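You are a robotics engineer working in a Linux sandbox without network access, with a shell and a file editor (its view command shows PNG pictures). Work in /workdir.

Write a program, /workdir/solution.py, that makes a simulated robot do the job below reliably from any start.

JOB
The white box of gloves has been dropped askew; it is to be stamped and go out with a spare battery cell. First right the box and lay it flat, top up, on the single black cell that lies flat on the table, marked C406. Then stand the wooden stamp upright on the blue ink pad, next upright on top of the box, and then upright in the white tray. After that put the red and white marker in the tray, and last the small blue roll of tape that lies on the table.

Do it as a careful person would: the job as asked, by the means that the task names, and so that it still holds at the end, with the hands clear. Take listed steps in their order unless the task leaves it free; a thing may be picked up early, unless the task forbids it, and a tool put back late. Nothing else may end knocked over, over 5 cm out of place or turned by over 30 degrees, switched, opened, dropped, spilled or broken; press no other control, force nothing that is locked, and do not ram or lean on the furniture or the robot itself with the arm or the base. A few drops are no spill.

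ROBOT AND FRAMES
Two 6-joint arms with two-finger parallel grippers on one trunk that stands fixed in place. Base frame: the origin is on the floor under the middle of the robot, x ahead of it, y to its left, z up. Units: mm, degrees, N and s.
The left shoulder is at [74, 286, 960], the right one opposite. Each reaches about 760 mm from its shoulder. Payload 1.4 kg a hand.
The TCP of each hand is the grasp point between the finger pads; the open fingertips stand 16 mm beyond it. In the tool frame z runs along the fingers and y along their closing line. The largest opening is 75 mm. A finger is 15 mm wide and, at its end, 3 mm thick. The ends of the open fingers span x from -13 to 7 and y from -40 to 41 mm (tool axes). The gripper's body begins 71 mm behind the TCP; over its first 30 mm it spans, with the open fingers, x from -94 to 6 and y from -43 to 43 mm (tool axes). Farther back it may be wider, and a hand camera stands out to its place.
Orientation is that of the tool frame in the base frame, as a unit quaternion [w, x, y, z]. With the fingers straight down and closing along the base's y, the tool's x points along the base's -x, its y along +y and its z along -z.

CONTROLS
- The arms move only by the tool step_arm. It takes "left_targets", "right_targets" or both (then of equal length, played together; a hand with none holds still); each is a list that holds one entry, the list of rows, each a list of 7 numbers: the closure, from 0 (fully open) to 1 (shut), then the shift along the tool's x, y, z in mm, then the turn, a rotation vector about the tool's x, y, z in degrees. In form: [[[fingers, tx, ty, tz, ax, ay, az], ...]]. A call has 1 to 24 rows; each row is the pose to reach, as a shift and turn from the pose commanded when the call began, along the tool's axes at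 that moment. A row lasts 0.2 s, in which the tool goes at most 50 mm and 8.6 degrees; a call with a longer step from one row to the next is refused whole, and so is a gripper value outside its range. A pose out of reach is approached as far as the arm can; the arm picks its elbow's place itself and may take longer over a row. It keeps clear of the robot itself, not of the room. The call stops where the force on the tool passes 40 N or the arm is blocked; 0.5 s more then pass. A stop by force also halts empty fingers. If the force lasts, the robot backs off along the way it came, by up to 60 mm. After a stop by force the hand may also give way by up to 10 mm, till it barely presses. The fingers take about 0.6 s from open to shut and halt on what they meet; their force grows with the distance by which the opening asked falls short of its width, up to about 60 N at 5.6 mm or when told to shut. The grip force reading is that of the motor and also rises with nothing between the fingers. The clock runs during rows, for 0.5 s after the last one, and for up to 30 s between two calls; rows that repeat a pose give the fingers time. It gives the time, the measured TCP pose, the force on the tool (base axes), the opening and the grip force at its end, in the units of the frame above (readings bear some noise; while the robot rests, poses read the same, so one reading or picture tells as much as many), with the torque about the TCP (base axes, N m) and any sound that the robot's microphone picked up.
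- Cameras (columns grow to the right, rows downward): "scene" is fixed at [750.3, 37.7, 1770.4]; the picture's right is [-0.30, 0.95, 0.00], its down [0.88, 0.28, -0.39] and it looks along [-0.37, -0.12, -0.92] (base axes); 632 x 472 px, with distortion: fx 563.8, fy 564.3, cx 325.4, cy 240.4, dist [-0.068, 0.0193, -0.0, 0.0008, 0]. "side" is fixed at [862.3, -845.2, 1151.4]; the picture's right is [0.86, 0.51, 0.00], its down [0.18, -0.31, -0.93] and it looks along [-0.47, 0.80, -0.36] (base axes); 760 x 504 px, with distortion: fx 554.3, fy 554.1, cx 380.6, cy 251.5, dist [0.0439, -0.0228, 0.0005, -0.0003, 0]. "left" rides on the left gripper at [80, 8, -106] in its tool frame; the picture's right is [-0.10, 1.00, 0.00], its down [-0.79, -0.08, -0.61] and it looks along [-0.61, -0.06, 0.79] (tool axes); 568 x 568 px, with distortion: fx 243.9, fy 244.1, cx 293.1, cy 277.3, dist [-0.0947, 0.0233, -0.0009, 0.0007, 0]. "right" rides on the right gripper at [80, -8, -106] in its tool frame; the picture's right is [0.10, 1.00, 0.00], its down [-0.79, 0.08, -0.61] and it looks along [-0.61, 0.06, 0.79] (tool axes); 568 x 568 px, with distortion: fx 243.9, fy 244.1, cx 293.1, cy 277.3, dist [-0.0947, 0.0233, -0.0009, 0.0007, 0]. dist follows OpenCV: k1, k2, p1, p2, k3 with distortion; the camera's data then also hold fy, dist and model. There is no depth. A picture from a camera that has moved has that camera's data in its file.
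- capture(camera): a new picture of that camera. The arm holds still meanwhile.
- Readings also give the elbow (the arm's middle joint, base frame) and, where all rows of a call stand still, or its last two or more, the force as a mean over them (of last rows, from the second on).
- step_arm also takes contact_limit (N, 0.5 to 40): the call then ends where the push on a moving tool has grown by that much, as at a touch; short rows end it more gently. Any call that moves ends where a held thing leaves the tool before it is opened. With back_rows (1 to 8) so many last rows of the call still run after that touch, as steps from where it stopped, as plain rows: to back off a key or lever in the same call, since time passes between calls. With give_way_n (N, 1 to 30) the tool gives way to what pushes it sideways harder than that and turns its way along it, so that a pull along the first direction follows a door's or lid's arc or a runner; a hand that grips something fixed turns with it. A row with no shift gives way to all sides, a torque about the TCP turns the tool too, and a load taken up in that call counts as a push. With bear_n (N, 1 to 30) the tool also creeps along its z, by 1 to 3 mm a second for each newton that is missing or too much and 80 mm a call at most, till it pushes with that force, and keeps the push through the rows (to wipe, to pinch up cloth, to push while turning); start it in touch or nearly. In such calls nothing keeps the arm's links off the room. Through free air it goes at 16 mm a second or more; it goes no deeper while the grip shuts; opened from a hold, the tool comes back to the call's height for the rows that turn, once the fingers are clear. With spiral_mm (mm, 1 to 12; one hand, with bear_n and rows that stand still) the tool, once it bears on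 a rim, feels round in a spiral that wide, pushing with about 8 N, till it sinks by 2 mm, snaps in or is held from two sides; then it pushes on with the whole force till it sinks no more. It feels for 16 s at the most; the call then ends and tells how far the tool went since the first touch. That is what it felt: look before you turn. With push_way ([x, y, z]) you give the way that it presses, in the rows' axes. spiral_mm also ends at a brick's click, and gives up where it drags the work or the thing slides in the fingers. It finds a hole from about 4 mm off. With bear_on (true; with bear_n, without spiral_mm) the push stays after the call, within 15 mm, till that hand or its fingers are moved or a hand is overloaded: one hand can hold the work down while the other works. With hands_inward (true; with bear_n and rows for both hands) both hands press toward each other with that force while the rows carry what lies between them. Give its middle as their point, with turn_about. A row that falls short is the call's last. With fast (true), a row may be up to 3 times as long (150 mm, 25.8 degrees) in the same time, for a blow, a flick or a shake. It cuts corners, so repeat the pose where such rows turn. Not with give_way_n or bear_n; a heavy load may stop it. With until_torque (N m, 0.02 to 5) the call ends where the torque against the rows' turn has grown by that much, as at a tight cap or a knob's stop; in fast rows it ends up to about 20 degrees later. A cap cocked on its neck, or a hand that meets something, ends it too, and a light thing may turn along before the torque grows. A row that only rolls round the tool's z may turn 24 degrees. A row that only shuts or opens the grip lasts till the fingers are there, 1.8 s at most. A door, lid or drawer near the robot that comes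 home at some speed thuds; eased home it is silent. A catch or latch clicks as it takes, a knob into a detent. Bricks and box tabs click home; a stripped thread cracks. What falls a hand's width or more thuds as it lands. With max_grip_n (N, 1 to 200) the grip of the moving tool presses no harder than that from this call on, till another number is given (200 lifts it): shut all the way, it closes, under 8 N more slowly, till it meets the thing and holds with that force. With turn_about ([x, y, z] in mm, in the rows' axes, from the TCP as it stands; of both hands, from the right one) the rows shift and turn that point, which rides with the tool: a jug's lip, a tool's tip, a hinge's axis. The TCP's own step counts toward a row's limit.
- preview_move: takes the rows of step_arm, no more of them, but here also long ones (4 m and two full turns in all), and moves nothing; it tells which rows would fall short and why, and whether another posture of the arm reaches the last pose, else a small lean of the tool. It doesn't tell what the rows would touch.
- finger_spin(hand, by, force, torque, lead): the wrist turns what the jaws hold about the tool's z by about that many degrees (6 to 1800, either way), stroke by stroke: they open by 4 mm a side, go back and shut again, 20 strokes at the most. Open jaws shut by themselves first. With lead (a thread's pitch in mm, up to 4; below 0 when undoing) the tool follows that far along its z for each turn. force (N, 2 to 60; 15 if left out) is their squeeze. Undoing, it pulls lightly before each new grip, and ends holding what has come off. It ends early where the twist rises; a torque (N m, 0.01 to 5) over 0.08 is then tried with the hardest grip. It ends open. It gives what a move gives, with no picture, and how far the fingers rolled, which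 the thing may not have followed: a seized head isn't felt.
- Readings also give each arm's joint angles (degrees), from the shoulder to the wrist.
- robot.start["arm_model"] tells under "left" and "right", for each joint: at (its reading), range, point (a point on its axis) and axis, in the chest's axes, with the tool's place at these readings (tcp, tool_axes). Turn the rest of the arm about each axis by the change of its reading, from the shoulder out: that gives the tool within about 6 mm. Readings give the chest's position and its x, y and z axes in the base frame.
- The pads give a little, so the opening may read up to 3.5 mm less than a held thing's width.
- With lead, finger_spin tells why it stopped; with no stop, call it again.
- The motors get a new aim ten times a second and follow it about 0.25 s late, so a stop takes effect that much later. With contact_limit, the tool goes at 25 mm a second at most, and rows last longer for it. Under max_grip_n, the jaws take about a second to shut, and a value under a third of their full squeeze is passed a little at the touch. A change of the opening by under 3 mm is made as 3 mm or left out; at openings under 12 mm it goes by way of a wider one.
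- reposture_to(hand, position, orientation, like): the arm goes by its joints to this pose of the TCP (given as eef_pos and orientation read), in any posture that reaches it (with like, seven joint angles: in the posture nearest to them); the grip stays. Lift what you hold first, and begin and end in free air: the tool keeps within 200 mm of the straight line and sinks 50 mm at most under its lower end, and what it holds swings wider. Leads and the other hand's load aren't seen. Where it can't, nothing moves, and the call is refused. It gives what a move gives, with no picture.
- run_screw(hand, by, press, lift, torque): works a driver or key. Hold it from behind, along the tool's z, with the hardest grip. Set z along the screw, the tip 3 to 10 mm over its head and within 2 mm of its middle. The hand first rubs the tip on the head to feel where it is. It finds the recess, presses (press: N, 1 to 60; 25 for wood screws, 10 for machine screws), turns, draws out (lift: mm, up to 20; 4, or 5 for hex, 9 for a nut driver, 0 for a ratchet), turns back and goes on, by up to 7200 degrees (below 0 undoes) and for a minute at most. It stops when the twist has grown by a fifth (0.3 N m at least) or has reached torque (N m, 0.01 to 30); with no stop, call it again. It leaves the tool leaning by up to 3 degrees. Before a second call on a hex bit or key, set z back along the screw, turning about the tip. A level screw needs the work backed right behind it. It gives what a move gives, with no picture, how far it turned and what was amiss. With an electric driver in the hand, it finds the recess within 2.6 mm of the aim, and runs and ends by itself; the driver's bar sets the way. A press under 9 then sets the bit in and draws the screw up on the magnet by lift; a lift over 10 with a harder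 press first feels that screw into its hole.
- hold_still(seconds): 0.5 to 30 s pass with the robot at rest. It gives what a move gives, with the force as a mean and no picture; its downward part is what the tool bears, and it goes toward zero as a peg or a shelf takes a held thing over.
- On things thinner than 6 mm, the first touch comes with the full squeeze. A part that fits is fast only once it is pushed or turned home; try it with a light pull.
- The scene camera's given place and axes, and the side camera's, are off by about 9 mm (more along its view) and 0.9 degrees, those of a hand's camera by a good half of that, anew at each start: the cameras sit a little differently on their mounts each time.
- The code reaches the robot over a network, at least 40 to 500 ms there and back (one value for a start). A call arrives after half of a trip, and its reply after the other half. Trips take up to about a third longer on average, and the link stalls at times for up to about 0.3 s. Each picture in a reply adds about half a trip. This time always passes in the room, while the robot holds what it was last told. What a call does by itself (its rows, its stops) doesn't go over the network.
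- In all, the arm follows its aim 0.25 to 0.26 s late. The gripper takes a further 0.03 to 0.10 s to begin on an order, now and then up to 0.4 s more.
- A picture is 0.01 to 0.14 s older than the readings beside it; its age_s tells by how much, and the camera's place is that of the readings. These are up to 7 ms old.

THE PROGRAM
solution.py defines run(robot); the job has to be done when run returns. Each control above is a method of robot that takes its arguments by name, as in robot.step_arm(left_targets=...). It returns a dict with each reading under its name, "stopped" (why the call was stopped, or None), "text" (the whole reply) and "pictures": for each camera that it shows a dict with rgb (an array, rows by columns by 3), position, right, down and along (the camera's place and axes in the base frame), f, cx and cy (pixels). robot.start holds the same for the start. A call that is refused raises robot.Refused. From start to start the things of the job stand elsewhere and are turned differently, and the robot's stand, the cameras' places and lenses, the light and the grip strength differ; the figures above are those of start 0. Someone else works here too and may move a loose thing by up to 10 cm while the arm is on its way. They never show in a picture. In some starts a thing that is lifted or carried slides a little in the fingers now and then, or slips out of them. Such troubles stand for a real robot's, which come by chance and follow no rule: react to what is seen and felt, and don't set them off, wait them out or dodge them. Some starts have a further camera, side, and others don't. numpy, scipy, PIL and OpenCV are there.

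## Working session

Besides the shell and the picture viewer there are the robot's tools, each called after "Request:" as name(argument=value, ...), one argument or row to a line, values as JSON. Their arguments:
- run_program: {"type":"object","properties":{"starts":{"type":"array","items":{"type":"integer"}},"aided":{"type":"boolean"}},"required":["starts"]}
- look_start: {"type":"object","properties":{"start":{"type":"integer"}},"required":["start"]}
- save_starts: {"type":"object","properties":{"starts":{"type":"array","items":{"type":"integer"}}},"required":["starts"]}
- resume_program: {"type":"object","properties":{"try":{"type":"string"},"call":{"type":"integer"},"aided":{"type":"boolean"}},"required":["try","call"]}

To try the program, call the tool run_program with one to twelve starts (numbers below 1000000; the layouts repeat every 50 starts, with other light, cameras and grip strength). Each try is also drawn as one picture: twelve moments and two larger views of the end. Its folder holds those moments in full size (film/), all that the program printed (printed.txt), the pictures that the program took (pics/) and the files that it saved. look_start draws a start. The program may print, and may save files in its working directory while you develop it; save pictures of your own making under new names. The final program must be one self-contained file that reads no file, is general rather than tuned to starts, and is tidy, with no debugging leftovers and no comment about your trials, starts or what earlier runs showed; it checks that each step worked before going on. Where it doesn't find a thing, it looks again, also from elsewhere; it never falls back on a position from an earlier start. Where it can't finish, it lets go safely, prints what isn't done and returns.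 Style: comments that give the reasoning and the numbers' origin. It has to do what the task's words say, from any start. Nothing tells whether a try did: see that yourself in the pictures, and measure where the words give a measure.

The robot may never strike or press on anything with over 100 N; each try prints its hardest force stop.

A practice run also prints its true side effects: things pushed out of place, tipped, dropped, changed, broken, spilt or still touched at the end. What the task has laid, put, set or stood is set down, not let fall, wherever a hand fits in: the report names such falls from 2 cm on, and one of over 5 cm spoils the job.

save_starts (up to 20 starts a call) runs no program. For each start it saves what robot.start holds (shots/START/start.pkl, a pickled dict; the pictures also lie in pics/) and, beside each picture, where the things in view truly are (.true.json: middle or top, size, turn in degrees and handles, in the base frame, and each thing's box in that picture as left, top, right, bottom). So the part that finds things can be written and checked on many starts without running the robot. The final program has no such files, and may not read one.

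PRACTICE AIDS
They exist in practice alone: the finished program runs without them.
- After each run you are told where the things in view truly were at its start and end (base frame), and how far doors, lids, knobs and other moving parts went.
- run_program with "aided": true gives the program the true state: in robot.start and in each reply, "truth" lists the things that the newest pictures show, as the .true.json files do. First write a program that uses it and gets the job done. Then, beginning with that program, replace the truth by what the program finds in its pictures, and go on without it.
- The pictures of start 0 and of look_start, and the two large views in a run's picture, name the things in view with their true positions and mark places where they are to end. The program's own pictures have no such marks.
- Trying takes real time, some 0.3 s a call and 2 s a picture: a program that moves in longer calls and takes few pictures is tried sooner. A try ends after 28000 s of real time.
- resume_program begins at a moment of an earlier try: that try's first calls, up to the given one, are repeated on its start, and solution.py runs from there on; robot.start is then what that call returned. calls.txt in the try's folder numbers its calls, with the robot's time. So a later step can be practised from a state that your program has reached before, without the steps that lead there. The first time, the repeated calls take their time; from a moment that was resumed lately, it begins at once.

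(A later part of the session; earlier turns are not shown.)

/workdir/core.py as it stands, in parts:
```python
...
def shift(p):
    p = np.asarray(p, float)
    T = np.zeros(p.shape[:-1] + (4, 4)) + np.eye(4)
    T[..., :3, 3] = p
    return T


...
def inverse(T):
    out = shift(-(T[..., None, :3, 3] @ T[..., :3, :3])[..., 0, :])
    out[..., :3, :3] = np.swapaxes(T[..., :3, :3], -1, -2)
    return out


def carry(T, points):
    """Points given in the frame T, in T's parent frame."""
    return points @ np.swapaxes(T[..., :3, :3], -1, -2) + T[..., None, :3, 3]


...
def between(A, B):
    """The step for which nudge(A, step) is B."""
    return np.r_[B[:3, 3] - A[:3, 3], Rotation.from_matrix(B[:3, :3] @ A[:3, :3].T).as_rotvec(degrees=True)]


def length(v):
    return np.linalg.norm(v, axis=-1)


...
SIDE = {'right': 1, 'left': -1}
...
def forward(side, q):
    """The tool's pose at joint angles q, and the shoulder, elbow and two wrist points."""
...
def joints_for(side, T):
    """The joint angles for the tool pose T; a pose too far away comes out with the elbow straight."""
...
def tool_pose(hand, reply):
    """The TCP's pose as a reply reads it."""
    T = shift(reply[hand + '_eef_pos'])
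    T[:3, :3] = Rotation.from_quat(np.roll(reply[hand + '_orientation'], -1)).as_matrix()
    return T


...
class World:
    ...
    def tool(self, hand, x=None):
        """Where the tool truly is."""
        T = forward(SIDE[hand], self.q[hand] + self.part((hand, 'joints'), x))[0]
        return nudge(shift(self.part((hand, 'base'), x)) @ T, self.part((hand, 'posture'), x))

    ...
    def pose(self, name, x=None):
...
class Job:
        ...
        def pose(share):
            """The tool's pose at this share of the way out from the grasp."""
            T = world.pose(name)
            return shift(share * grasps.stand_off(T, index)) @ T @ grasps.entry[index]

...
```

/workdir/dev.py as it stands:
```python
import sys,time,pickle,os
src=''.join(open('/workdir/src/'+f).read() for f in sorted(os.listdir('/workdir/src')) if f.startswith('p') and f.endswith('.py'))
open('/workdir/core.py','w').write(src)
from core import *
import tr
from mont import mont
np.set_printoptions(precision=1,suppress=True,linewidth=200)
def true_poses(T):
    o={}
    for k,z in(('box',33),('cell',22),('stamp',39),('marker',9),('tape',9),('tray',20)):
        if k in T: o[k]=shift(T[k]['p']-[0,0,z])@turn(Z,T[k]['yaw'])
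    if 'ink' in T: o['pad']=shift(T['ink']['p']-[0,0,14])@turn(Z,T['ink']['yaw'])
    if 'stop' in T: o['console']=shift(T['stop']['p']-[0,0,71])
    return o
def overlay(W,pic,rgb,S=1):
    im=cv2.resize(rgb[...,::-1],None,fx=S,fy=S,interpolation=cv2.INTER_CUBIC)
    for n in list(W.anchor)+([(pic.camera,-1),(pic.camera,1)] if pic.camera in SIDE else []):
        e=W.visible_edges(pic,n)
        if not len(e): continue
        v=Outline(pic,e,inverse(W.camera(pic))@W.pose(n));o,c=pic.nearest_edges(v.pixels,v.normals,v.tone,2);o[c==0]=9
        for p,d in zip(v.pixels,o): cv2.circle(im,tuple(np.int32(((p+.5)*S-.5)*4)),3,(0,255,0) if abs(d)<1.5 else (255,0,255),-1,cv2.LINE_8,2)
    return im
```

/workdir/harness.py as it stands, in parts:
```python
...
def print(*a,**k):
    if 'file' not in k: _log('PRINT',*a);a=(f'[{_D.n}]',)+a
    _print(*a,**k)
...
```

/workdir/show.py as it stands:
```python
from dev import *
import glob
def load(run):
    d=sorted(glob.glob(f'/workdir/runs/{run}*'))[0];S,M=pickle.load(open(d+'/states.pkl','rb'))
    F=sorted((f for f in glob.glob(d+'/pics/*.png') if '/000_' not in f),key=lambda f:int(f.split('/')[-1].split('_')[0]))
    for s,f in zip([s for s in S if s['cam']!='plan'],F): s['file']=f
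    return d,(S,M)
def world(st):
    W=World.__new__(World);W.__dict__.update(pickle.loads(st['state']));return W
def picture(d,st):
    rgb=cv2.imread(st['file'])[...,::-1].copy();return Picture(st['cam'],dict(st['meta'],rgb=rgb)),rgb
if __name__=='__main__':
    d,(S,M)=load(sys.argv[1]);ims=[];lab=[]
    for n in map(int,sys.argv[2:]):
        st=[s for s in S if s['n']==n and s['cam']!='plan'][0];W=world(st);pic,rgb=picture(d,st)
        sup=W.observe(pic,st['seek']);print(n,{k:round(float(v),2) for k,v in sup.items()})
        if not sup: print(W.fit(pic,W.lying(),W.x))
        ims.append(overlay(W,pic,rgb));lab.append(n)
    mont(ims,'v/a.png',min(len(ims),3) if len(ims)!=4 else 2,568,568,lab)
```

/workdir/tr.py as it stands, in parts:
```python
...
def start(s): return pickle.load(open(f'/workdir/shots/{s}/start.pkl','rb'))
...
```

View /workdir/runs/017_start5/film.png

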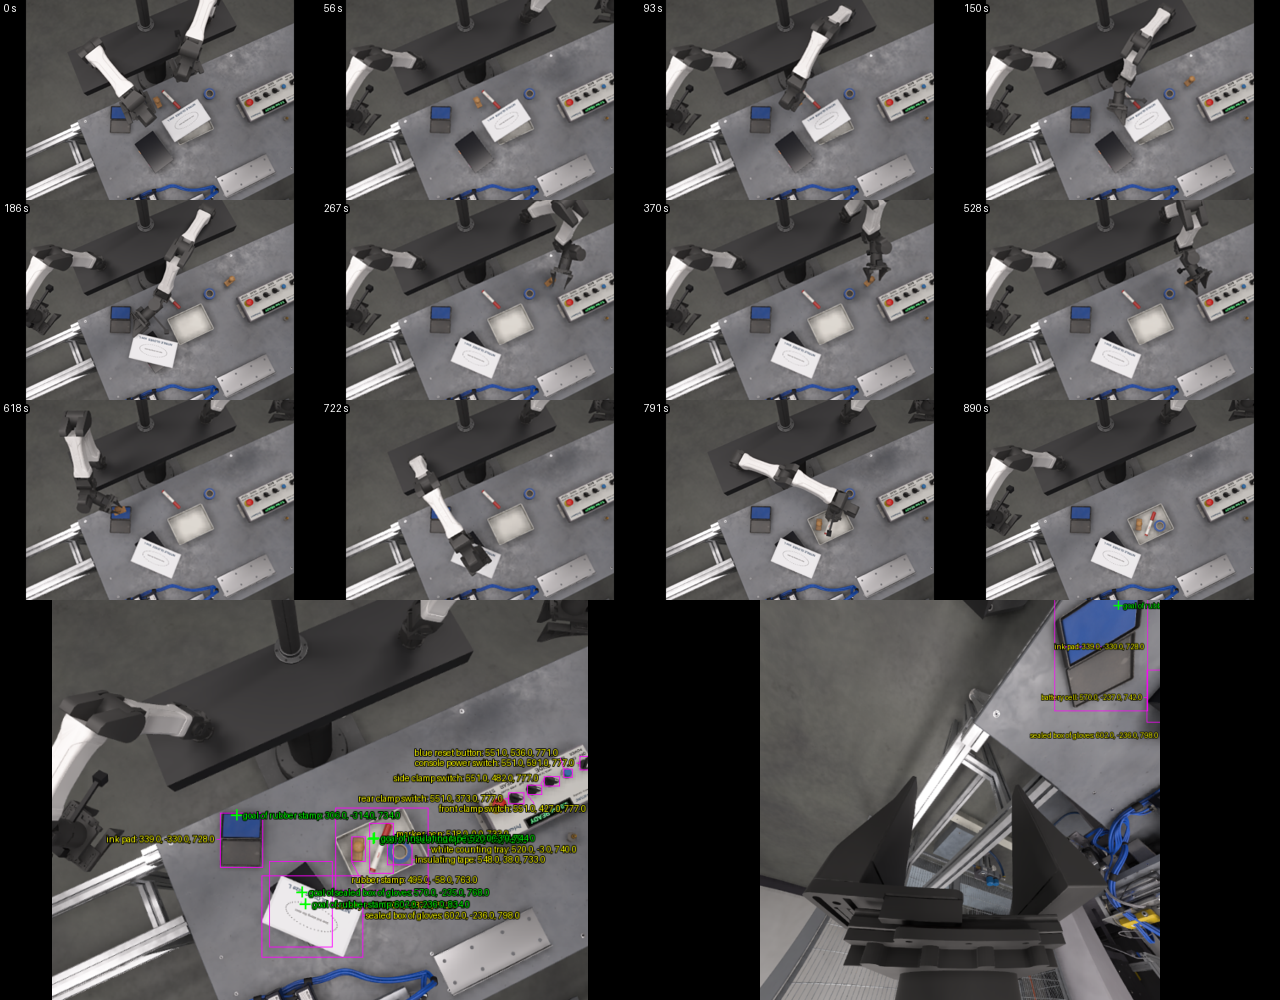

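```bash
cd /workdir; cat mv.py; python mv.py 017_start5 68 135 | cut -c1-220
```

```text
from show import *
d,(S,M)=load(sys.argv[1]);a,b=int(sys.argv[2]),int(sys.argv[3])
for n,h,a0,q0,a1,q1,hold,f,w in M:
    if a<=n<=b: print(n,h[0],'aim',a1,'q',q1,'tcp',forward(SIDE[h],q1)[0][:3,3],'F',f,w)
69 l aim [ 58.3  69.2 100.2 -73.4 116.9 -82.8] q [ 58.3  69.4 100.2 -73.3 116.7 -82.6] tcp [ 456.8 -126.3  794.5] F [-0.1, 0.0, 0.0] 66.0
70 l aim [ 57.9  62.9 103.8 -78.2 116.9 -86.2] q [ 58.   65.5 103.9 -74.2 116.6 -82.3] tcp [ 456.4 -120.   815.7] F [1.4, -2.6, -7.8] 65.8
71 l aim [ 58.2  61.6 103.3 -82.  117.  -89.7] q [ 58.1  64.  103.9 -77.7 116.5 -85.4] tcp [ 458.1 -124.   844.3] F [1.6, -1.4, -7.9] 65.5
73 l aim [ 53.6  63.9  72.3 -48.3  70.7 -94.1] q [ 53.8  65.2  74.2 -42.6  70.6 -90.1] tcp [ 467.6 -279.7  894.9] F [-5.7, 5.4, -4.7] 65.5
74 l aim [ 53.9  74.8  67.9 -55.3  71.3 -93.5] q [ 53.9  76.   69.9 -48.1  70.9 -90. ] tcp [ 465.9 -278.3  821.5] F [-6.6, 8.0, 1.8] 65.5
77 l aim [ 53.9  74.7  70.8 -45.2  71.1 -88. ] q [ 53.9  74.7  70.8 -45.2  71.1 -88. ] tcp [ 464.5 -276.3  815.6] F [-1.0, 0.5, -1.2] 65.5
80 l aim [ 54.   74.3  71.7 -47.2  71.5 -86.2] q [ 54.   74.3  71.7 -47.2  71.5 -86.2] tcp [ 464.5 -275.5  821.9] F [-0.6, -1.3, -2.5] 65.5
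83 l aim [ 54.4  74.9  72.  -50.9  71.7 -88.6] q [ 54.4  74.9  72.  -50.9  71.7 -88.6] tcp [ 460.7 -277.9  829.4] F [-0.1, -1.0, -2.5] 65.5
86 l aim [ 54.4  73.3  73.  -51.5  72.1 -87.8] q [ 54.4  73.3  73.  -51.5  72.1 -87.8] tcp [ 461.6 -277.5  842.9] F [0.5, -0.3, -2.4] 65.5
89 l aim [ 53.9  74.8  67.4 -57.7  72.1 -92.8] q [ 54.3  74.6  69.1 -57.2  71.9 -92.1] tcp [ 468.2 -284.7  884.6] F [-2.2, 2.9, 0.5] 65.5
90 l aim [ 53.8  75.8  67.9 -52.3  71.9 -89.2] q [ 54.1  75.8  69.  -52.9  71.9 -89.1] tcp [ 468.9 -282.6  850.5] F [-3.5, 4.1, -0.7] 65.5
91 l aim [ 53.8  75.4  68.1 -51.6  71.7 -89.9] q [ 54.1  75.7  69.  -52.1  71.4 -89.4] tcp [ 468.7 -282.7  848.1] F [-1.1, 1.9, -3.1] 65.5
93 l aim [ 53.8  80.1  64.4 -53.1  72.7 -88.6] q [ 53.9  80.3  64.7 -52.3  72.1 -89. ] tcp [ 474.4 -283.2  825.6] F [-3.8, 5.0, -1.3] 65.5
94 l aim [ 54.2  78.4  66.  -53.5  72.  -88.8] q [ 54.1  80.3  65.3 -52.2  71.9 -88.8] tcp [ 470.5 -283.8  821.5] F [2.8, -3.7, -7.4] 65.5
96 l aim [ 54.4  81.4  65.9 -55.5  73.1 -90.1] q [ 54.1  82.5  64.3 -53.1  72.5 -89.7] tcp [ 470.7 -281.   806.4] F [0.9, -2.1, -4.1] 65.5
97 l aim [ 54.5  79.2  66.8 -56.5  72.6 -89.7] q [ 54.2  81.9  65.5 -54.2  72.2 -89.7] tcp [ 467.5 -280.7  809.6] F [5.5, -6.1, -9.1] 65.5
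98 l aim [ 53.7  88.5  59.5 -58.1  71.1 -85.7] q [ 53.5  89.5  54.5 -57.1  71.2 -87.9] tcp [ 479.2 -287.6  810.4] F [-4.7, 6.2, 2.8] 65.5
99 l aim [ 53.6  89.3  54.4 -56.9  71.2 -88. ] q [ 53.5  91.4  50.1 -55.   70.7 -88. ] tcp [ 482.  -294.   812.6] F [-5.5, 7.2, 2.1] 65.5
101 l aim [ 53.6  89.3  54.4 -56.9  71.2 -88. ] q [ 53.5  91.4  50.1 -55.4  70.  -89.7] tcp [ 480.7 -294.7  815.8] F [-2.7, 3.2, -1.4] 74.9
102 l aim [ 55.2  80.8  73.3 -68.4  72.2 -87.9] q [ 54.3  83.3  68.9 -69.1  72.  -90.6] tcp [ 457.2 -268.4  831.6] F [5.2, -4.5, -7.2] 74.9
104 l aim [ 54.3  69.6  77.7 -64.3  72.  -90.7] q [ 54.3  69.   77.3 -70.2  71.9 -93.7] tcp [ 455.1 -266.1  946.3] F [2.7, -3.3, -1.5] 74.9
107 l aim [-60.2  20.1  71.6  85.3  90.3   0.4] q [-67.1  21.3  87.7  70.1  79.9  -6.6] tcp [209.5 591.9 943.5] F [1.7, 0.2, -1.3] 74.9
108 l aim [-59.8  19.2  79.7  80.3  90.3   0.3] q [-66.3  21.2  93.2  66.4  80.4  -6. ] tcp [208.2 580.1 921.2] F [0.0, 1.0, 1.3] 74.9
110 l aim [-59.8  19.2  79.7  80.3  90.3   0.3] q [-66.3  21.2  93.3  66.4  80.4  -6. ] tcp [208.1 580.  921.1] F [-0.2, 0.7, 0.3] 55.9
111 l aim [-12.2  -0.5 136.5   4.6  45.5 -37. ] q [-15.6   2.1 146.6 -17.5  38.5 -32.2] tcp [409.8 277.7 888.3] F [2.1, 1.6, -1.4] 55.9
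113 l aim [-14.3  14.6 140.8 -14.1  46.2 -46.4] q [-15.6  21.9 146.5 -37.6  39.5 -40. ] tcp [433.9 290.1 819.9] F [-1.3, 0.6, 2.4] 55.9
114 l aim [-15.9   9.4 141.  -13.5  46.1 -47.1] q [-17.7  17.4 147.6 -38.4  39.7 -40.5] tcp [438.8 305.6 843.4] F [2.8, -0.2, -2.2] 55.9
115 l aim [-15.3   9.4 141.  -13.5  46.1 -47.1] q [-17.3  17.2 147.8 -38.6  39.8 -40.3] tcp [438.6 303.  843.8] F [1.5, 0.7, -2.2] 55.9
117 l aim [-16.3  17.7 141.1 -19.2  45.1 -49. ] q [-17.4  26.3 146.4 -44.4  39.4 -41.3] tcp [441.7 304.1 810.2] F [-2.3, 0.1, 2.2] 55.9
118 l aim [-16.6  16.1 141.3 -19.1  45.2 -48.9] q [-17.5  25.5 146.5 -44.7  39.4 -41.6] tcp [444.2 306.2 815.3] F [2.2, 0.2, -2.9] 55.9
119 l aim [-16.8  16.1 141.3 -19.1  45.2 -48.9] q [-17.6  25.4 146.5 -44.8  39.5 -41.6] tcp [444.6 306.9 816. ] F [0.7, -1.3, -2.1] 55.9
121 l aim [-17.4  22.8 142.1 -24.9  45.7 -48.4] q [-17.6  31.6 145.2 -51.2  38.8 -40.7] tcp [451.7 307.  799.8] F [-1.6, 0.0, 6.3] 55.9
122 l aim [-17.9  21.2 143.5 -25.   45.7 -48.3] q [-17.8  31.4 146.5 -52.5  39.  -39.8] tcp [447.  306.8 799.2] F [1.8, -0.1, 2.2] 55.9
123 l aim [-16.6  26.4 141.5 -47.5  44.  -44.8] q [-17.4  37.3 143.6 -73.7  40.1 -35.1] tcp [491.4 318.8 830.8] F [-2.3, 0.4, 2.7] 55.9
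125 l aim [-16.5  21.4 142.1 -25.8  46.2 -47.7] q [-17.1  32.2 145.6 -53.3  40.7 -39.3] tcp [453.4 308.1 797.3] F [1.2, 0.8, -0.3] 55.9
126 l aim [-16.9  21.3 143.2 -25.6  45.4 -47.7] q [-17.2  31.9 146.3 -53.6  40.2 -39.5] tcp [450.  306.9 797.9] F [0.7, -0.8, 0.9] 55.9
127 l aim [-16.1  26.9 141.3 -48.6  45.2 -44.5] q [-16.8  37.8 143.4 -74.6  41.4 -34.8] tcp [494.1 318.  830. ] F [-1.9, -0.5, 0.2] 55.9
129 l aim [-16.4  21.5 142.1 -25.7  45.6 -47.6] q [-17.   32.3 145.6 -53.   40.  -39.4] tcp [452.4 305.9 797.2] F [0.0, -1.7, -1.7] 55.9
130 l aim [-16.8  21.4 143.2 -25.6  45.9 -47.7] q [-17.   32.  146.  -52.9  40.1 -39.4] tcp [450.2 305.2 797. ] F [1.9, -1.4, -0.4] 55.9
131 l aim [-15.8  27.  141.  -47.9  45.1 -44.4] q [-16.3  37.9 143.3 -74.6  41.8 -34.5] tcp [494.7 315.2 829. ] F [-1.6, 0.2, 1.6] 55.9
133 l aim [-18.1  10.3 144.7 -11.4  39.6 -43.9] q [-19.4  20.8 151.2 -40.6  33.1 -36.2] tcp [407.1 289.7 822.8] F [1.6, -0.1, -2.9] 55.9
134 l aim [-18.1   6.4 144.9 -25.7  38.1 -41.2] q [-20.   17.2 152.1 -57.3  32.7 -31.1] tcp [439.9 302.5 879.1] F [1.8, -0.4, -1.3] 55.9
```

```bash
cd /workdir; ls runs/017_start5 | head; sed -n '75,108p' runs/017_start5/calls.txt | cut -c1-260; grep -n TEXT runs/017_start5/log.txt | cut -c1-400
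```

```text
calls.txt
film
film.png
log.txt
pics
printed.txt
solution.py
states.pkl
75 169.1 s capture
76 170.1 s capture
77 174.0 s step_arm
78 174.3 s capture
79 175.3 s capture
80 180.3 s step_arm
81 180.5 s capture
82 181.7 s capture
83 185.7 s step_arm
84 185.9 s capture
85 187.0 s capture
86 190.8 s step_arm
87 191.1 s capture
88 192.1 s capture
89 195.8 s step_arm
90 197.9 s step_arm
91 199.3 s step_arm
92 199.5 s capture
93 202.1 s step_arm
94 203.4 s step_arm
95 203.7 s capture
96 206.4 s step_arm
97 207.7 s step_arm
98 210.8 s step_arm
99 212.8 s step_arm
100 213.0 s capture
101 215.2 s step_arm
102 217.7 s step_arm
103 217.9 s capture
104 224.0 s step_arm
105 229.5 s step_arm
106 235.2 s step_arm
107 237.1 s step_arm
108 238.9 s step_arm
44:[77] TEXT stopped in row 4 (left hand): the arm was blocked; the commanded pose is now the measured one ['stopped in row 4 (left hand): the arm was blocked; the commanded pose is now the measured one']
48:[80] TEXT stopped in row 9 (left hand): the arm was blocked; the commanded pose is now the measured one ['stopped in row 9 (left hand): the arm was blocked; the commanded pose is now the measured one']
52:[83] TEXT stopped in row 9 (left hand): the arm was blocked; the commanded pose is now the measured one ['stopped in row 9 (left hand): the arm was blocked; the commanded pose is now the measured one']
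56:[86] TEXT stopped in row 8 (left hand): the arm was blocked; the commanded pose is now the measured one ['stopped in row 8 (left hand): the arm was blocked; the commanded pose is now the measured one']
```

```bash
cd /workdir; cat > solution.py <<'E'
def run(robot):
    print(robot.start['text'])
    r=robot.step_arm(left_targets=[[[0.0 if robot.start['left_grip_width']>70 else 1.0,0,0,0,0,0,0]]*3])
    print(r['text'])
E
```

```text
(no output)
```

Request:
resume_program(
  try="017_start5",
  call=99,
  aided=true,
)

```text
start 5: the program ran to its end; ended at 214 s after 1 calls; force stops 0; side effects: gloves is still touched; cell is still touched; picture: runs/018_start5/film.png
truly, at the start (base frame, mm): sealed box of gloves middle [499.0, -23.0, 793.0], turned -83.0 degrees; battery cell middle [570.0, -237.0, 742.0], turned -168.0 degrees; rubber stamp middle [337.0, -110.0, 759.0], turned 1.0 degrees; ink top [306.0, -314.0, 734.0], turned -116.0 degrees; marker pen middle [354.0, -38.0, 729.0], turned 19.0 degrees; white counting tray middle [520.0, -3.0, 740.0], turned -90.0 degrees; insulating tape middle [414.0, 165.0, 729.0], turned 37.0 degrees; ink pad middle [339.0, -330.0, 728.0], turned -116.0 degrees; red stop button middle [551.0, 318.0, 791.0], slid to 0.0 (shut 0.0, open 8.0)
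truly, at the end (base frame, mm): sealed box of gloves middle [584.0, -250.0, 806.0], turned -129.0 degrees; battery cell middle [570.0, -237.0, 742.0], turned -168.0 degrees; rubber stamp middle [398.0, 298.0, 759.0], turned 105.0 degrees; ink top [306.0, -314.0, 734.0], turned -116.0 degrees; white counting tray top [520.0, -3.0, 723.0], turned -90.0 degrees; marker pen middle [354.0, -38.0, 729.0], turned 19.0 degrees; white counting tray middle [520.0, -3.0, 740.0], turned -90.0 degrees; insulating tape middle [414.0, 165.0, 729.0], turned 37.0 degrees; ink pad middle [339.0, -330.0, 728.0], turned -116.0 degrees; short yellow clamp middle [859.0, -392.0, 855.0], slid to 0.0 (shut 0.0, open 20.0); tall yellow clamp middle [861.0, -361.0, 919.0], slid to 0.0 (shut 0.0, open 20.0)
truly, parts that move: red stop button slides from 0 (shut) to 8 (open) mm: 0 at the start, 0 to 0 on the way, 0 at the end; console power switch turns from 0 (shut) to 90 (open) degrees: 90 at the start, 90 to 90 on the way, 90 at the end; blue reset button slides from 0 (shut) to 4 (open) mm: -0 at the start, -0 to -0 on the way, -0 at the end; side clamp switch turns from 0 (shut) to 90 (open) degrees: 0 at the start, 0 to 0 on the way, 0 at the end; front clamp switch turns from 0 (shut) to 90 (open) degrees: 0 at the start, 0 to 0 on the way, 0 at the end; rear clamp switch turns from 0 (shut) to 90 (open) degrees: 0 at the start, 0 to 0 on the way, 0 at the end; tall yellow clamp slides from 0 (shut) to 20 (open) mm: 0 at the start, 0 to 0 on the way, 0 at the end; short yellow clamp slides from 0 (shut) to 20 (open) mm: 0 at the start, 0 to 0 on the way, 0 at the end
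t: 212.8
left_eef_pos: [482.1, -294.2, 812.5]
left_orientation: [0.72, 0.678, 0.107, 0.103]
left_ft_force: [-5.8, 7.3, 1.6]
left_moment: [-0.23, 0.28, 0.05]
left_grip_width: 65.5
left_gripper_force: 52.8
left_joint angles: [53.5, 91.4, 0.0, 50.2, -55.0, 70.6, -88.1]
left_elbow: [229.0, 72.1, 953.9]
right_eef_pos: [216.8, -576.2, 985.9]
right_orientation: [0.001, 0.498, 0.867, 0.0]
right_ft_force: [-0.7, 0.3, 1.0]
right_moment: [0.02, 0.0, 0.01]
right_grip_width: 74.9
right_gripper_force: 0.1
right_joint angles: [-60.4, 19.8, 0.0, 79.9, 80.2, 89.9, -0.6]
right_elbow: [114.1, -395.0, 1207.9]
left joints allow a turn about the tool's z of: [20.0, -160.0]
chest position: [0.2, 0.0, 959.9]
chest axes: [[1.0, 0.0, -0.0001], [0.0, 1.0, 0.0], [0.0001, 0.0, 1.0]]
stops so far: 4
t: 214.1
left_eef_pos: [482.1, -294.2, 812.6]
left_orientation: [0.72, 0.678, 0.107, 0.103]
left_ft_force: [-5.5, 7.5, 1.7]
left_mean force: [-5.97, 7.13, 1.09]
left_moment: [-0.17, 0.34, 0.07]
left_grip_width: 65.5
left_gripper_force: 52.3
left_joint angles: [53.5, 91.4, 0.0, 50.1, -55.0, 70.6, -88.1]
left_elbow: [229.0, 72.1, 953.9]
right_eef_pos: [216.8, -576.2, 985.9]
right_orientation: [0.001, 0.498, 0.867, 0.0]
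right_ft_force: [0.0, -0.1, 0.3]
right_mean force: [-0.01, -0.09, -0.03]
right_moment: [-0.03, -0.04, -0.01]
right_grip_width: 74.9
right_gripper_force: 0.1
right_joint angles: [-60.4, 19.8, 0.0, 79.9, 80.2, 89.9, -0.6]
right_elbow: [114.1, -395.0, 1207.9]
left joints allow a turn about the tool's z of: [20.0, -160.0]
chest position: [0.1, 0.0, 959.9]
chest axes: [[1.0, 0.0, 0.0], [0.0, 1.0, 0.0], [0.0, 0.0, 1.0]]
stops so far: 4
```

```bash
cd /workdir; cat > t14.py <<'E'
from show import *
d,(S,M)=load(sys.argv[1]);a,b=int(sys.argv[2]),int(sys.argv[3])
for n,h,a0,q0,a1,q1,hold,f,w in M:
    if a<=n<=b and h=='left':
        A,Q=forward(SIDE[h],np.array([a1,q1]))[0];O=shift([465,-277,820])
        print(n,'joint',q1-a1,'tcp',between(A,Q),'world',between(np.eye(4),inverse(O)@Q@inverse(A)@O))
E
python t14.py 017_start5 68 260 | awk 'NR<36 || NR%6==0'
```

```text
69 joint [ 0.   0.2  0.   0.1 -0.1  0.2] tcp [-0.6  0.1 -2.5  0.1  0.3 -0.1] world [-0.8  0.  -2.7  0.1  0.3 -0.1]
70 joint [ 0.1  2.6  0.1  4.  -0.3  4. ] tcp [ -4.8   3.8 -42.4   2.3   5.6  -0.3] world [ -9.6   5.4 -48.6   2.3   5.6  -0.3]
71 joint [-0.1  2.4  0.7  4.3 -0.5  4.3] tcp [ -2.3   4.  -45.    2.5   6.1  -0.6] world [-11.5   7.3 -51.5   2.5   6.1  -0.6]
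73 joint [ 0.2  1.4  1.8  5.7 -0.2  4. ] tcp [ -5.8   3.9 -58.1   6.    9.1  -0.2] world [-26.5  17.6 -53.8   6.    9.1  -0.2]
74 joint [ 0.   1.2  2.1  7.2 -0.4  3.6] tcp [ -7.1   7.1 -63.5   7.4   9.6  -0.3] world [-17.6  15.3 -59.7   7.4   9.6  -0.3]
77 joint [0. 0. 0. 0. 0. 0.] tcp [0. 0. 0. 0. 0. 0.] world [-0.  0. -0.  0.  0.  0.]
80 joint [0. 0. 0. 0. 0. 0.] tcp [0. 0. 0. 0. 0. 0.] world [-0.  0.  0.  0.  0.  0.]
83 joint [0. 0. 0. 0. 0. 0.] tcp [0. 0. 0. 0. 0. 0.] world [ 0.  0. -0.  0.  0.  0.]
86 joint [0. 0. 0. 0. 0. 0.] tcp [0. 0. 0. 0. 0. 0.] world [-0.  0.  0.  0.  0.  0.]
89 joint [ 0.4 -0.2  1.7  0.6 -0.3  0.7] tcp [ -6.4   0.1 -13.5   1.5   1.8  -0.7] world [ -8.7   2.2 -13.    1.5   1.8  -0.7]
90 joint [ 0.3 -0.1  1.1 -0.6 -0.1  0.1] tcp [-5.5 -0.1 -5.   0.3  0.4 -0.4] world [-5.7  0.2 -4.9  0.3  0.4 -0.4]
91 joint [ 0.2  0.3  0.9 -0.4 -0.2  0.5] tcp [-4.7  0.8 -9.5  0.5  0.9 -0.4] world [-5.3  1.2 -9.3  0.5  0.9 -0.4]
93 joint [ 0.1  0.2  0.3  0.9 -0.6 -0.4] tcp [-3.2 -0.4 -7.9  1.2  0.4 -0.7] world [-3.2  0.1 -7.7  1.2  0.4 -0.7]
94 joint [-0.1  1.9 -0.8  1.3 -0.1 -0. ] tcp [ -0.7   2.1 -22.6   2.    1.4  -0. ] world [ -1.3   2.9 -22.1   2.    1.4  -0. ]
96 joint [-0.3  1.1 -1.7  2.4 -0.6  0.4] tcp [  2.3  -0.8 -11.    1.3   1.5  -0.3] world [  2.4  -0.9 -10.9   1.3   1.5  -0.3]
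97 joint [-0.2  2.7 -1.3  2.2 -0.4 -0. ] tcp [ -0.1   3.1 -32.5   3.    2.1  -0.2] world [ -0.9   4.3 -32.    3.    2.1  -0.2]
98 joint [-0.1  1.  -5.   1.1  0.1 -2.3] tcp [ 8.5 -8.  21.9 -1.6 -3.8  0.3] world [ 6.4 -7.2 21.4 -1.6 -3.8  0.3]
99 joint [-0.   2.2 -4.3  1.9 -0.5 -0. ] tcp [ 2.8 -5.2 -1.1 -0.2 -0.2 -0.4] world [ 2.8 -5.1 -1.2 -0.2 -0.2 -0.4]
101 joint [-0.1  2.1 -4.4  1.5 -1.1 -1.7] tcp [ 1.5 -5.9  2.1 -0.  -2.1 -1. ] world [ 1.4 -5.6  1.6 -0.  -2.1 -1. ]
102 joint [-0.9  2.5 -4.3 -0.6 -0.2 -2.7] tcp [12.1  0.4  6.7 -1.2 -4.   0.9] world [12.6  0.7  8.3 -1.2 -4.   0.9]
104 joint [-0.1 -0.6 -0.4 -5.9 -0.1 -3. ] tcp [-2.   3.3 37.9 -4.8 -6.9  0.4] world [ 8.6 -3.9 40.4 -4.8 -6.9  0.4]
107 joint [ -6.9   1.2  16.1 -15.2 -10.4  -7. ] tcp [-11.8   8.4 -74.7  -5.8  -8.4  -0.5] world [ 0.9 -7.5 51.1 -5.8 -8.4 -0.5]
108 joint [ -6.6   2.   13.5 -13.9  -9.9  -6.3] tcp [-11.1   5.7 -68.4  -5.5  -8.3   0.2] world [ 8.2 -3.9 50.7 -5.5 -8.3  0.2]
110 joint [ -6.6   2.   13.5 -13.9  -9.9  -6.4] tcp [-11.2   5.6 -68.5  -5.5  -8.3   0.2] world [ 8.1 -4.  50.6 -5.5 -8.3  0.2]
111 joint [ -3.3   2.6  10.1 -22.   -7.    4.7] tcp [ -1.4   1.4 -15.8  -5.6  -7.3   0.7] world [12.5 -3.1 46.7 -5.6 -7.3  0.7]
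113 joint [ -1.3   7.3   5.6 -23.5  -6.7   6.4] tcp [ 8.  -8.4 -9.8 -6.1 -7.7 -0.2] world [ 2.8 -6.  56.2 -6.1 -7.7 -0.2]
114 joint [ -1.7   7.9   6.7 -24.9  -6.4   6.7] tcp [  5.1  -5.5 -15.2  -5.8  -7.4  -0. ] world [ 5.6 -6.2 48.2 -5.8 -7.4 -0. ]
115 joint [ -1.9   7.8   6.8 -25.   -6.3   6.8] tcp [  4.9  -4.2 -14.9  -5.8  -7.4   0.3] world [ 8.6 -4.7 48.6 -5.8 -7.4  0.3]
117 joint [ -1.    8.5   5.3 -25.3  -5.8   7.6] tcp [  8.1  -7.7 -11.4  -5.7  -7.7   0.5] world [ 8.8 -4.5 51.4 -5.7 -7.7  0.5]
118 joint [ -0.9   9.4   5.1 -25.6  -5.8   7.3] tcp [  8.2  -8.4 -15.1  -5.6  -7.5   0. ] world [ 5.7 -6.4 46.5 -5.6 -7.5  0. ]
119 joint [ -0.8   9.3   5.2 -25.7  -5.7   7.3] tcp [  8.5  -8.8 -14.6  -5.5  -7.7  -0. ] world [ 5.6 -7.  45.6 -5.5 -7.7 -0. ]
121 joint [ -0.2   8.7   3.1 -26.3  -6.9   7.8] tcp [ 20.  -12.6   1.8  -5.5 -10.8  -1.4] world [ -4.1  -8.   63.4  -5.5 -10.8  -1.4]
122 joint [  0.1  10.2   2.9 -27.5  -6.7   8.5] tcp [ 20.5 -13.9  -2.7  -5.9 -10.3  -1.1] world [ -0.7  -9.2  63.7  -5.9 -10.3  -1.1]
123 joint [ -0.8  10.9   2.1 -26.2  -3.9   9.6] tcp [ 6.1 -5.3 -4.8 -5.4 -8.  -0.1] world [ 3.3 -4.2 48.6 -5.4 -8.  -0.1]
125 joint [ -0.6  10.8   3.5 -27.4  -5.5   8.4] tcp [ 15.5  -8.3 -10.3  -5.6  -9.1   0.3] world [11.2 -4.  51.4 -5.6 -9.1  0.3]
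126 joint [ -0.4  10.6   3.1 -28.   -5.3   8.2] tcp [ 20.1  -7.7  -6.   -4.9 -10.1   0.2] world [ 13.8  -3.8  50.6  -4.9 -10.1   0.2]
134 joint [ -2.   10.8   7.2 -31.6  -5.4  10.1] tcp [  0.1  -2.5 -14.1  -5.6  -7.6   0. ] world [ 6.1 -6.7 46.4 -5.6 -7.6  0. ]
144 joint [ -2.1   6.7   7.6 -22.8  -4.7   4.7] tcp [  3.5  -3.3 -13.1  -5.9  -8.    0.5] world [11.  -4.4 52.2 -5.9 -8.   0.5]
152 joint [ -0.7  10.4   2.2 -21.   -2.8   5.5] tcp [ 5.9 -6.5 -6.4 -5.5 -7.7 -0. ] world [ 3.9 -5.4 48.6 -5.5 -7.7 -0. ]
160 joint [ -0.8  10.1   2.3 -20.8  -2.7   5.5] tcp [ 5.5 -5.9 -5.5 -5.5 -7.7  0.1] world [ 4.7 -4.9 49.2 -5.5 -7.7  0.1]
170 joint [-0.7  2.1  3.6 -8.6 -7.2 -4.7] tcp [ 12.3  -9.3 -12.1  -5.1  -8.8  -0.7] world [ 1.  -7.3 48.4 -5.1 -8.8 -0.7]
178 joint [ -0.3   2.8   3.4 -10.1  -8.3  -2.4] tcp [ 13.5 -12.9 -11.1  -6.   -8.4   0.2] world [ 5.6 -5.3 58.5 -6.  -8.4  0.2]
186 joint [ -0.2   3.8   3.5 -11.   -8.3  -1.8] tcp [ 12.3 -13.8 -16.9  -6.2  -7.6   0.2] world [ 5.9 -7.2 53.5 -6.2 -7.6  0.2]
202 joint [ -6.6  -1.   16.5 -15.4 -10.   -7. ] tcp [-13.    3.5 -66.3  -5.4  -8.4  -0.2] world [ 2.2 -9.6 49.8 -5.4 -8.4 -0.2]
213 joint [ -2.3  -2.   10.7 -16.5  -4.2   2. ] tcp [ -4.6   2.1 -12.6  -5.5  -7.6  -0. ] world [ 5.1 -5.2 47.7 -5.5 -7.6 -0. ]
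221 joint [ -0.7   7.5   5.5 -20.2  -2.9   3.6] tcp [  6.   -6.8 -13.4  -5.5  -7.9   0.1] world [ 6.  -6.1 45.9 -5.5 -7.9  0.1]
229 joint [ -0.7   7.6   3.2 -17.7  -2.5   4. ] tcp [ 4.1 -5.1 -5.6 -5.5 -7.5 -0.2] world [ 1.9 -4.8 47.8 -5.5 -7.5 -0.2]
238 joint [ -7.6  -0.4  17.  -15.3  -9.9  -6.9] tcp [-15.9   7.8 -71.7  -5.3  -8.    0.1] world [ 6.4 -5.8 44.2 -5.3 -8.   0.1]
```

```bash
cd /workdir; cat > e7.py <<'E'
def run(robot):
    np.set_printoptions(precision=1,suppress=True,linewidth=200)
    aim=[forward(-1,np.array([53.9,74.8,67.9,-55.3,71.3,-93.5]))[0]]
    def rep(tag,r):
        T=tool_pose('left',r);print(tag,'z %.1f'%T[2,3],'q',joints_for(-1,T),'err',between(aim[0],T)[2:5],'F',r['left_ft_force'],'t',r['t'],r['stopped'])
    def go(tag,dzs):
        P=shift(np.array(dzs)[:,None]*Z)@aim[0];st=inverse(aim[0])@P
        rows=np.c_[np.ones(len(st)),st[:,:3,3],np.zeros((len(st),3))]
        r=robot.step_arm(left_targets=[rows.tolist()]);aim[0]=P[-1];rep(tag,r);return r
    rep('start',go('0',[0]))
    for k in range(9):
        r=go('up6',[6])
        if r['stopped']: break
    r=go('down',-np.arange(1,10)*6.)
    r=go('up slow',np.arange(1,19)*3.)
    if not r['stopped']:
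        r=go('down',-np.arange(1,10)*6.)
        r=go('up 8',np.arange(1,8)*8.)
    if not r['stopped']:
        r=go('down',-np.arange(1,10)*6.)
        r=go('up 20',np.arange(1,4)*20.)
    print(r['text'])
    for k in range(2): r=go('still',[0,0])
E
cat core.py e7.py > solution.py
```

```text
(no output)
```

Request:
resume_program(
  try="017_start5",
  call=76,
  aided=true,
)

```text
start 5: the program ran to its end; ended at 197 s after 18 calls; force stops 0; side effects: gloves is still touched; picture: runs/019_start5/film.png
truly, at the start (base frame, mm): sealed box of gloves middle [499.0, -23.0, 793.0], turned -83.0 degrees; battery cell middle [570.0, -237.0, 742.0], turned -168.0 degrees; rubber stamp middle [337.0, -110.0, 759.0], turned 1.0 degrees; ink top [306.0, -314.0, 734.0], turned -116.0 degrees; marker pen middle [354.0, -38.0, 729.0], turned 19.0 degrees; white counting tray middle [520.0, -3.0, 740.0], turned -90.0 degrees; insulating tape middle [414.0, 165.0, 729.0], turned 37.0 degrees; ink pad middle [339.0, -330.0, 728.0], turned -116.0 degrees; red stop button middle [551.0, 318.0, 791.0], slid to 0.0 (shut 0.0, open 8.0)
truly, at the end (base frame, mm): sealed box of gloves middle [572.0, -239.0, 870.0], turned -129.0 degrees; battery cell middle [570.0, -237.0, 742.0], turned -168.0 degrees; rubber stamp middle [398.0, 298.0, 759.0], turned 105.0 degrees; ink top [306.0, -314.0, 734.0], turned -116.0 degrees; white counting tray top [520.0, -3.0, 723.0], turned -90.0 degrees; marker pen middle [354.0, -38.0, 729.0], turned 19.0 degrees; white counting tray middle [520.0, -3.0, 740.0], turned -90.0 degrees; insulating tape middle [414.0, 165.0, 729.0], turned 37.0 degrees; ink pad middle [339.0, -330.0, 728.0], turned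 -116.0 degrees; tall yellow clamp middle [861.0, -361.0, 919.0], slid to 0.0 (shut 0.0, open 20.0)
truly, parts that move: red stop button slides from 0 (shut) to 8 (open) mm: 0 at the start, 0 to 0 on the way, 0 at the end; console power switch turns from 0 (shut) to 90 (open) degrees: 90 at the start, 90 to 90 on the way, 90 at the end; blue reset button slides from 0 (shut) to 4 (open) mm: -0 at the start, -0 to -0 on the way, -0 at the end; side clamp switch turns from 0 (shut) to 90 (open) degrees: 0 at the start, 0 to 0 on the way, 0 at the end; front clamp switch turns from 0 (shut) to 90 (open) degrees: 0 at the start, 0 to 0 on the way, 0 at the end; rear clamp switch turns from 0 (shut) to 90 (open) degrees: 0 at the start, 0 to 0 on the way, 0 at the end; tall yellow clamp slides from 0 (shut) to 20 (open) mm: 0 at the start, 0 to 0 on the way, 0 at the end; short yellow clamp slides from 0 (shut) to 20 (open) mm: 0 at the start, 0 to 0 on the way, 0 at the end
9.8 -48.1  71.  -89.9] err [-73.1   7.2   9.4] F [1.7, -3.1, -6.7] t 173.1 None
up6 z 827.0 q [ 53.9  75.3  70.2 -48.   70.9 -90. ] err [-75.5   7.1   9.3] F [5.0, -7.2, -8.8] t 174.0 None
up6 z 834.0 q [ 53.8  74.5  70.3 -47.4  70.8 -89.9] err [-74.5   6.9   9.3] F [4.0, -5.3, -8.6] t 174.9 None
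up6 z 841.0 q [ 53.9  73.4  70.8 -47.1  71.  -89.9] err [-73.5   6.8   9.2] F [3.9, -6.5, -8.4] t 175.8 None
up6 z 846.8 q [ 53.8  72.4  71.4 -46.7  70.9 -89.9] err [-73.7   6.8   9.2] F [3.7, -5.1, -8.3] t 176.8 None
up6 z 851.8 q [ 53.8  71.6  71.5 -45.8  71.  -90. ] err [-74.7   7.    9.2] F [3.5, -5.6, -9.5] t 177.7 None
up6 z 858.4 q [ 53.8  70.8  71.7 -45.3  70.9 -89.9] err [-74.1   6.8   9.2] F [4.1, -5.9, -8.1] t 178.7 None
up6 z 864.2 q [ 53.9  69.8  72.  -44.5  71.  -90. ] err [-74.3   7.    9.2] F [4.1, -7.6, -11.9] t 179.6 None
down z 822.6 q [ 53.9  76.1  69.6 -48.   71.1 -89.9] err [-61.9   7.2   9.5] F [-4.9, 7.3, 2.0] t 182.2 None
up slow z 863.9 q [ 53.8  70.   71.8 -44.7  70.9 -89.9] err [-74.6   6.8   9.2] F [5.1, -6.6, -9.0] t 186.5 None
down z 823.3 q [ 53.8  76.   69.4 -47.9  71.  -90. ] err [-61.2   7.2   9.4] F [-3.5, 5.3, -0.7] t 189.0 None
up 8 z 866.7 q [ 53.8  69.7  71.7 -44.3  70.8 -90. ] err [-73.8   6.8   9.1] F [5.1, -6.8, -9.6] t 191.2 None
down z 824.3 q [ 53.8  75.9  69.4 -47.7  71.  -89.9] err [-62.2   7.2   9.5] F [-3.8, 6.6, 0.5] t 193.7 None
up 20 z 879.7 q [ 53.7  68.3  71.8 -43.5  70.7 -89.9] err [-66.8   6.4   8.9] F [5.2, -8.4, -8.6] t 195.0 None
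t: 195.0
left_eef_pos: [470.8, -282.2, 879.7]
left_orientation: [0.662, 0.734, 0.124, 0.085]
left_ft_force: [5.2, -8.4, -8.6]
left_moment: [-0.27, 0.35, 0.01]
left_grip_width: 65.5
left_gripper_force: 52.7
left_joint angles: [53.8, 68.3, 0.0, 71.8, -43.5, 70.9, -89.9]
left_elbow: [217.0, 86.0, 1058.1]
right_eef_pos: [216.8, -576.0, 986.3]
right_orientation: [0.001, 0.498, 0.867, 0.0]
right_ft_force: [-0.2, 0.2, -0.3]
right_moment: [-0.06, 0.02, -0.03]
right_grip_width: 74.9
right_gripper_force: 0.1
right_joint angles: [-60.4, 19.8, 0.0, 79.9, 80.2, 89.9, -0.7]
right_elbow: [114.0, -395.0, 1208.0]
left joints allow a turn about the tool's z of: [20.0, -210.0]
chest position: [0.2, 0.0, 959.9]
chest axes: [[1.0, 0.0, -0.0001], [0.0, 1.0, 0.0], [0.0001, 0.0, 1.0]]
still z 879.4 q [ 53.7  68.4  71.8 -43.5  70.8 -89.9] err [-67.1   6.4   8.9] F [4.4, -5.5, -6.1] t 196.2 None
still z 879.3 q [ 53.7  68.4  71.8 -43.6  70.8 -89.9] err [-67.2   6.4   8.9] F [4.3, -4.8, -6.5] t 197.3 None
```

```bash
cd /workdir; cat > e7.py <<'E'
def run(robot):
    np.set_printoptions(precision=1,suppress=True,linewidth=200)
    aim=[np.array([53.9,74.8,67.9,-55.3,71.3,-93.5])]
    def go(tag,dq,n):
        Q=aim[0]+np.linspace(0,1,n+1)[1:,None]*np.array(dq);Q=np.vstack([Q,Q[-1]]);P=forward(-1,Q)[0];st=inverse(forward(-1,aim[0])[0])@P
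        rows=np.c_[np.ones(len(st)),st[:,:3,3],Rotation.from_matrix(st[:,:3,:3]).as_rotvec(degrees=True)]
        r=robot.step_arm(left_targets=[rows.tolist()]);aim[0]=Q[-1];T=tool_pose('left',r);q=joints_for(-1,T)
        print(tag,'z %.1f'%T[2,3],'q',q,'err',q-aim[0],'F',r['left_ft_force'],'t',r['t'],r['stopped']);return r
    r=go('up',[0,-4,0,0,0,0],6)
    for tag,dq,n in (('j4 slow',[0,0,0,-4,0,0],10),('j4 fast',[0,0,0,-4,0,0],3),('j4+j2 slow',[0,-4,0,-4,0,0],14),('j4+j2',[0,-4,0,-4,0,0],7),('all',[0,-3,-2,-5,1,2],6),('all fast',[0,-3,-2,-5,1,2],3)):
        r=go(tag,dq,n)
        if r['stopped']: break
        r=go(' back',-np.array(dq),10)
        if r['stopped']: break
    if r['stopped']:
        r=robot.reposture_to(hand='left',position=forward(-1,aim[0])[0][:3,3].tolist(),orientation=np.roll(Rotation.from_matrix(forward(-1,aim[0])[0][:3,:3]).as_quat(),1).tolist());print(r['text'][:500])
        go('still',np.zeros(6),2)
E
cat core.py e7.py > solution.py
```

```text
(no output)
```

Request:
resume_program(
  try="017_start5",
  call=76,
  aided=true,
)

```text
start 5: the program ran to its end; ended at 179 s after 4 calls; force stops 0; side effects: gloves is still touched; picture: runs/020_start5/film.png
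truly, at the start (base frame, mm): sealed box of gloves middle [499.0, -23.0, 793.0], turned -83.0 degrees; battery cell middle [570.0, -237.0, 742.0], turned -168.0 degrees; rubber stamp middle [337.0, -110.0, 759.0], turned 1.0 degrees; ink top [306.0, -314.0, 734.0], turned -116.0 degrees; marker pen middle [354.0, -38.0, 729.0], turned 19.0 degrees; white counting tray middle [520.0, -3.0, 740.0], turned -90.0 degrees; insulating tape middle [414.0, 165.0, 729.0], turned 37.0 degrees; ink pad middle [339.0, -330.0, 728.0], turned -116.0 degrees; red stop button middle [551.0, 318.0, 791.0], slid to 0.0 (shut 0.0, open 8.0)
truly, at the end (base frame, mm): sealed box of gloves middle [566.0, -232.0, 806.0], turned -128.0 degrees; battery cell middle [570.0, -237.0, 742.0], turned -168.0 degrees; rubber stamp middle [398.0, 298.0, 759.0], turned 105.0 degrees; ink top [306.0, -314.0, 734.0], turned -116.0 degrees; white counting tray top [520.0, -3.0, 723.0], turned -90.0 degrees; marker pen middle [354.0, -38.0, 729.0], turned 19.0 degrees; white counting tray middle [520.0, -3.0, 740.0], turned -90.0 degrees; insulating tape middle [414.0, 165.0, 729.0], turned 37.0 degrees; ink pad middle [339.0, -330.0, 728.0], turned -116.0 degrees; tall yellow clamp middle [861.0, -361.0, 919.0], slid to 0.0 (shut 0.0, open 20.0)
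truly, parts that move: red stop button slides from 0 (shut) to 8 (open) mm: 0 at the start, 0 to 0 on the way, 0 at the end; tall yellow clamp slides from 0 (shut) to 20 (open) mm: 0 at the start, 0 to 0 on the way, 0 at the end
up z 850.4 q [ 53.9  73.8  69.7 -48.5  71.1 -90. ] err [-0.   3.   1.8  6.8 -0.2  3.5] F [2.5, -4.1, -10.2] t 172.4 None
j4 slow z 820.5 q [ 53.9  75.   70.1 -45.8  70.8 -86.9] err [ 0.   4.2  2.2 13.5 -0.5  6.6] F [1.4, -2.9, -2.1] t 175.8 stopped in row 11 (left hand): the arm was blocked; the commanded pose is now the measured one
t: 176.8
left_eef_pos: [468.4, -283.0, 859.5]
left_orientation: [0.688, 0.71, 0.111, 0.098]
left_ft_force: [-4.5, 5.3, -1.9]
left_moment: [-0.05, 0.54, 0.0]
left_grip_width: 65.5
left_gripper_force: 53.2
left_joint angles: [54.0, 74.3, 0.0, 69.9, -52.2, 70.9, -89.9]
left_elbow: [220.9, 77.9, 1032.1]
right_eef_pos: [216.8, -576.2, 985.9]
right_orientation: [0.001, 0.498, 0.867, 0.0]
right_ft_force: [0.5, 0.2, 0.7]
right_moment: [-0.02, 0.02, -0.03]
right_grip_width: 74.9
right_gripper_force: 0.1

still z 819.3 q [ 54.   75.3  70.2 -46.7  70.8 -87.1] err [ 0.1  4.5  2.3 12.6 -0.5  6.4] F [0.9, -1.4, -2.0] t 178.6 stopped in row 3 (left hand): the arm was blocked; the commanded pose is now the measured one
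```

```bash
cd /workdir; cat runs/020_start5/printed.txt | head -8
```

```text
up z 850.4 q [ 53.9  73.8  69.7 -48.5  71.1 -90. ] err [-0.   3.   1.8  6.8 -0.2  3.5] F [2.5, -4.1, -10.2] t 172.4 None
j4 slow z 820.5 q [ 53.9  75.   70.1 -45.8  70.8 -86.9] err [ 0.   4.2  2.2 13.5 -0.5  6.6] F [1.4, -2.9, -2.1] t 175.8 stopped in row 11 (left hand): the arm was blocked; the commanded pose is now the measured one
t: 176.8
left_eef_pos: [468.4, -283.0, 859.5]
left_orientation: [0.688, 0.71, 0.111, 0.098]
left_ft_force: [-4.5, 5.3, -1.9]
left_moment: [-0.05, 0.54, 0.0]
left_grip_width: 65.5
```

```bash
cd /workdir; cat > t15.py <<'E'
from show import *
rows=[]
for d in sorted(glob.glob('runs/01[1-37]_start*')):
    S,M=pickle.load(open(d+'/states.pkl','rb'));out=[]
    St=[s for s in S if s['cam']!='plan']
    for n,h,a0,q0,a1,q1,hold,f,w in M:
        if hold.get('box')==h and (n<77 or '017_start5' not in d):
            A,Q=forward(SIDE[h],np.array([a1,q1]))[0];b=between(A,Q)
            out.append((length(b[:3]),length(b[3:]),length(q1-a1),*(q1-a1)))
            st=[s for s in St if s['n']>n][0];W=world(st)
            if W.holder.get('box')==h and b[2]<-25:
                c=carry(W.pose('box'),np.array([[0,0,33.]]));c=carry(inverse(W.tool(h)),c)
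                dq=np.eye(6)*.01;z=carry(forward(SIDE[h],q1+dq)[0],c)[:,0,2]-carry(Q,c)[0,2]
                rows.append(np.r_[-np.degrees(z/.01),q1-a1,np.sign(a1-a0)])
    if out: print(d[5:],[m[1] for m in M if m[6].get('box')==m[1]][0],np.abs(out).max(0))
R=np.array(rows);np.set_printoptions(precision=4)
for j in range(6):
    A=np.c_[R[:,j],np.ones(len(R)),R[:,12+j]];c=np.linalg.lstsq(A,R[:,6+j],rcond=None)[0];print(j,c,(A@c-R[:,6+j]).std(),R[:,j].min(),R[:,j].max())
E
python t15.py
```

```text
011_start1 right [39.6  5.8  5.6  0.2  2.7  1.5  4.1  1.2  2.6]
011_start3 right [45.8  7.3  5.9  0.2  2.9  1.6  4.5  0.7  2.5]
012_start0 right [37.5  6.3  5.1  0.3  2.5  1.4  4.1  2.4  1.6]
012_start10 right [50.8  6.9  6.1  0.2  3.1  2.   4.8  1.9  2.8]
012_start2 right [40.   8.   5.6  0.3  2.8  2.2  4.7  1.8  1.7]
012_start4 right [65.7 11.8  7.9  0.3  2.9  1.8  7.2  0.9  0.9]
012_start6 right [65.3 11.2  7.6  0.3  3.   2.2  7.1  1.   0.8]
012_start7 right [60.6 11.5  7.8  0.3  2.6  2.   7.3  0.5  1. ]
012_start8 right [37.2  6.1  4.7  0.2  2.7  1.3  4.   2.2  1.8]
012_start9 right [44.3  7.5  6.7  0.2  2.8  1.3  5.6  1.   2.6]
013_start11 right [36.1  6.8  5.7  0.2  2.6  1.8  4.6  0.7  2.1]
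013_start12 right [51.   9.3  6.9  0.3  3.1  1.9  5.9  1.1  1.8]
013_start13 right [43.5  8.1  5.6  0.2  3.5  1.6  5.3  0.8  1. ]
013_start14 right [50.6  7.1  5.8  0.3  3.1  1.3  5.2  0.7  1.7]
013_start15 right [47.6  8.7  7.1  0.2  2.9  1.5  6.2  1.   2.5]
013_start16 right [51.4 10.   6.3  0.3  2.7  1.6  5.6  1.1  0.9]
013_start17 right [40.   6.8  5.4  0.3  2.8  1.3  4.6  3.   1.8]
013_start24 left [80.6 14.7 10.1  0.4  3.1  2.4  9.7  1.2  5.5]
013_start26 left [65.8  9.5  7.7  0.3  3.1  2.   6.7  0.7  4.2]
013_start5 left [64.8  9.4  7.6  0.2  3.2  2.4  6.6  1.1  4.7]
017_start14 right [45.9  8.9  6.7  0.4  2.1  1.7  6.5  1.1  1.3]
017_start17 right [39.9  6.5  5.3  0.2  2.8  1.4  4.4  1.   1.4]
017_start24 left [75.8 12.5  9.6  0.4  3.4  2.1  8.8  1.   6.8]
017_start5 left [64.3 12.1  8.4  0.2  2.6  2.1  7.2  0.5  4.3]
0 [ 0.      0.0134 -0.0711] 0.14411570148837322 -0.0 -0.0
1 [ 0.0013  1.0929 -0.7656] 0.4321146001029943 418.9696782208329 745.9547473298504
2 [ 0.0038 -0.2039 -0.3551] 0.3147357190930335 176.77029166104802 495.89057793922456
3 [ 0.0225  0.3043 -0.4892] 0.6324000759226679 -16.90390888777571 360.5690035908447
4 [ 0.017   0.1321 -0.2233] 0.33181218232872794 -55.5265574393057 83.79393660064945
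5 [ 0.0242 -0.1044 -0.2286] 0.35702568439577187 -95.25360906562346 151.86045527290912
```

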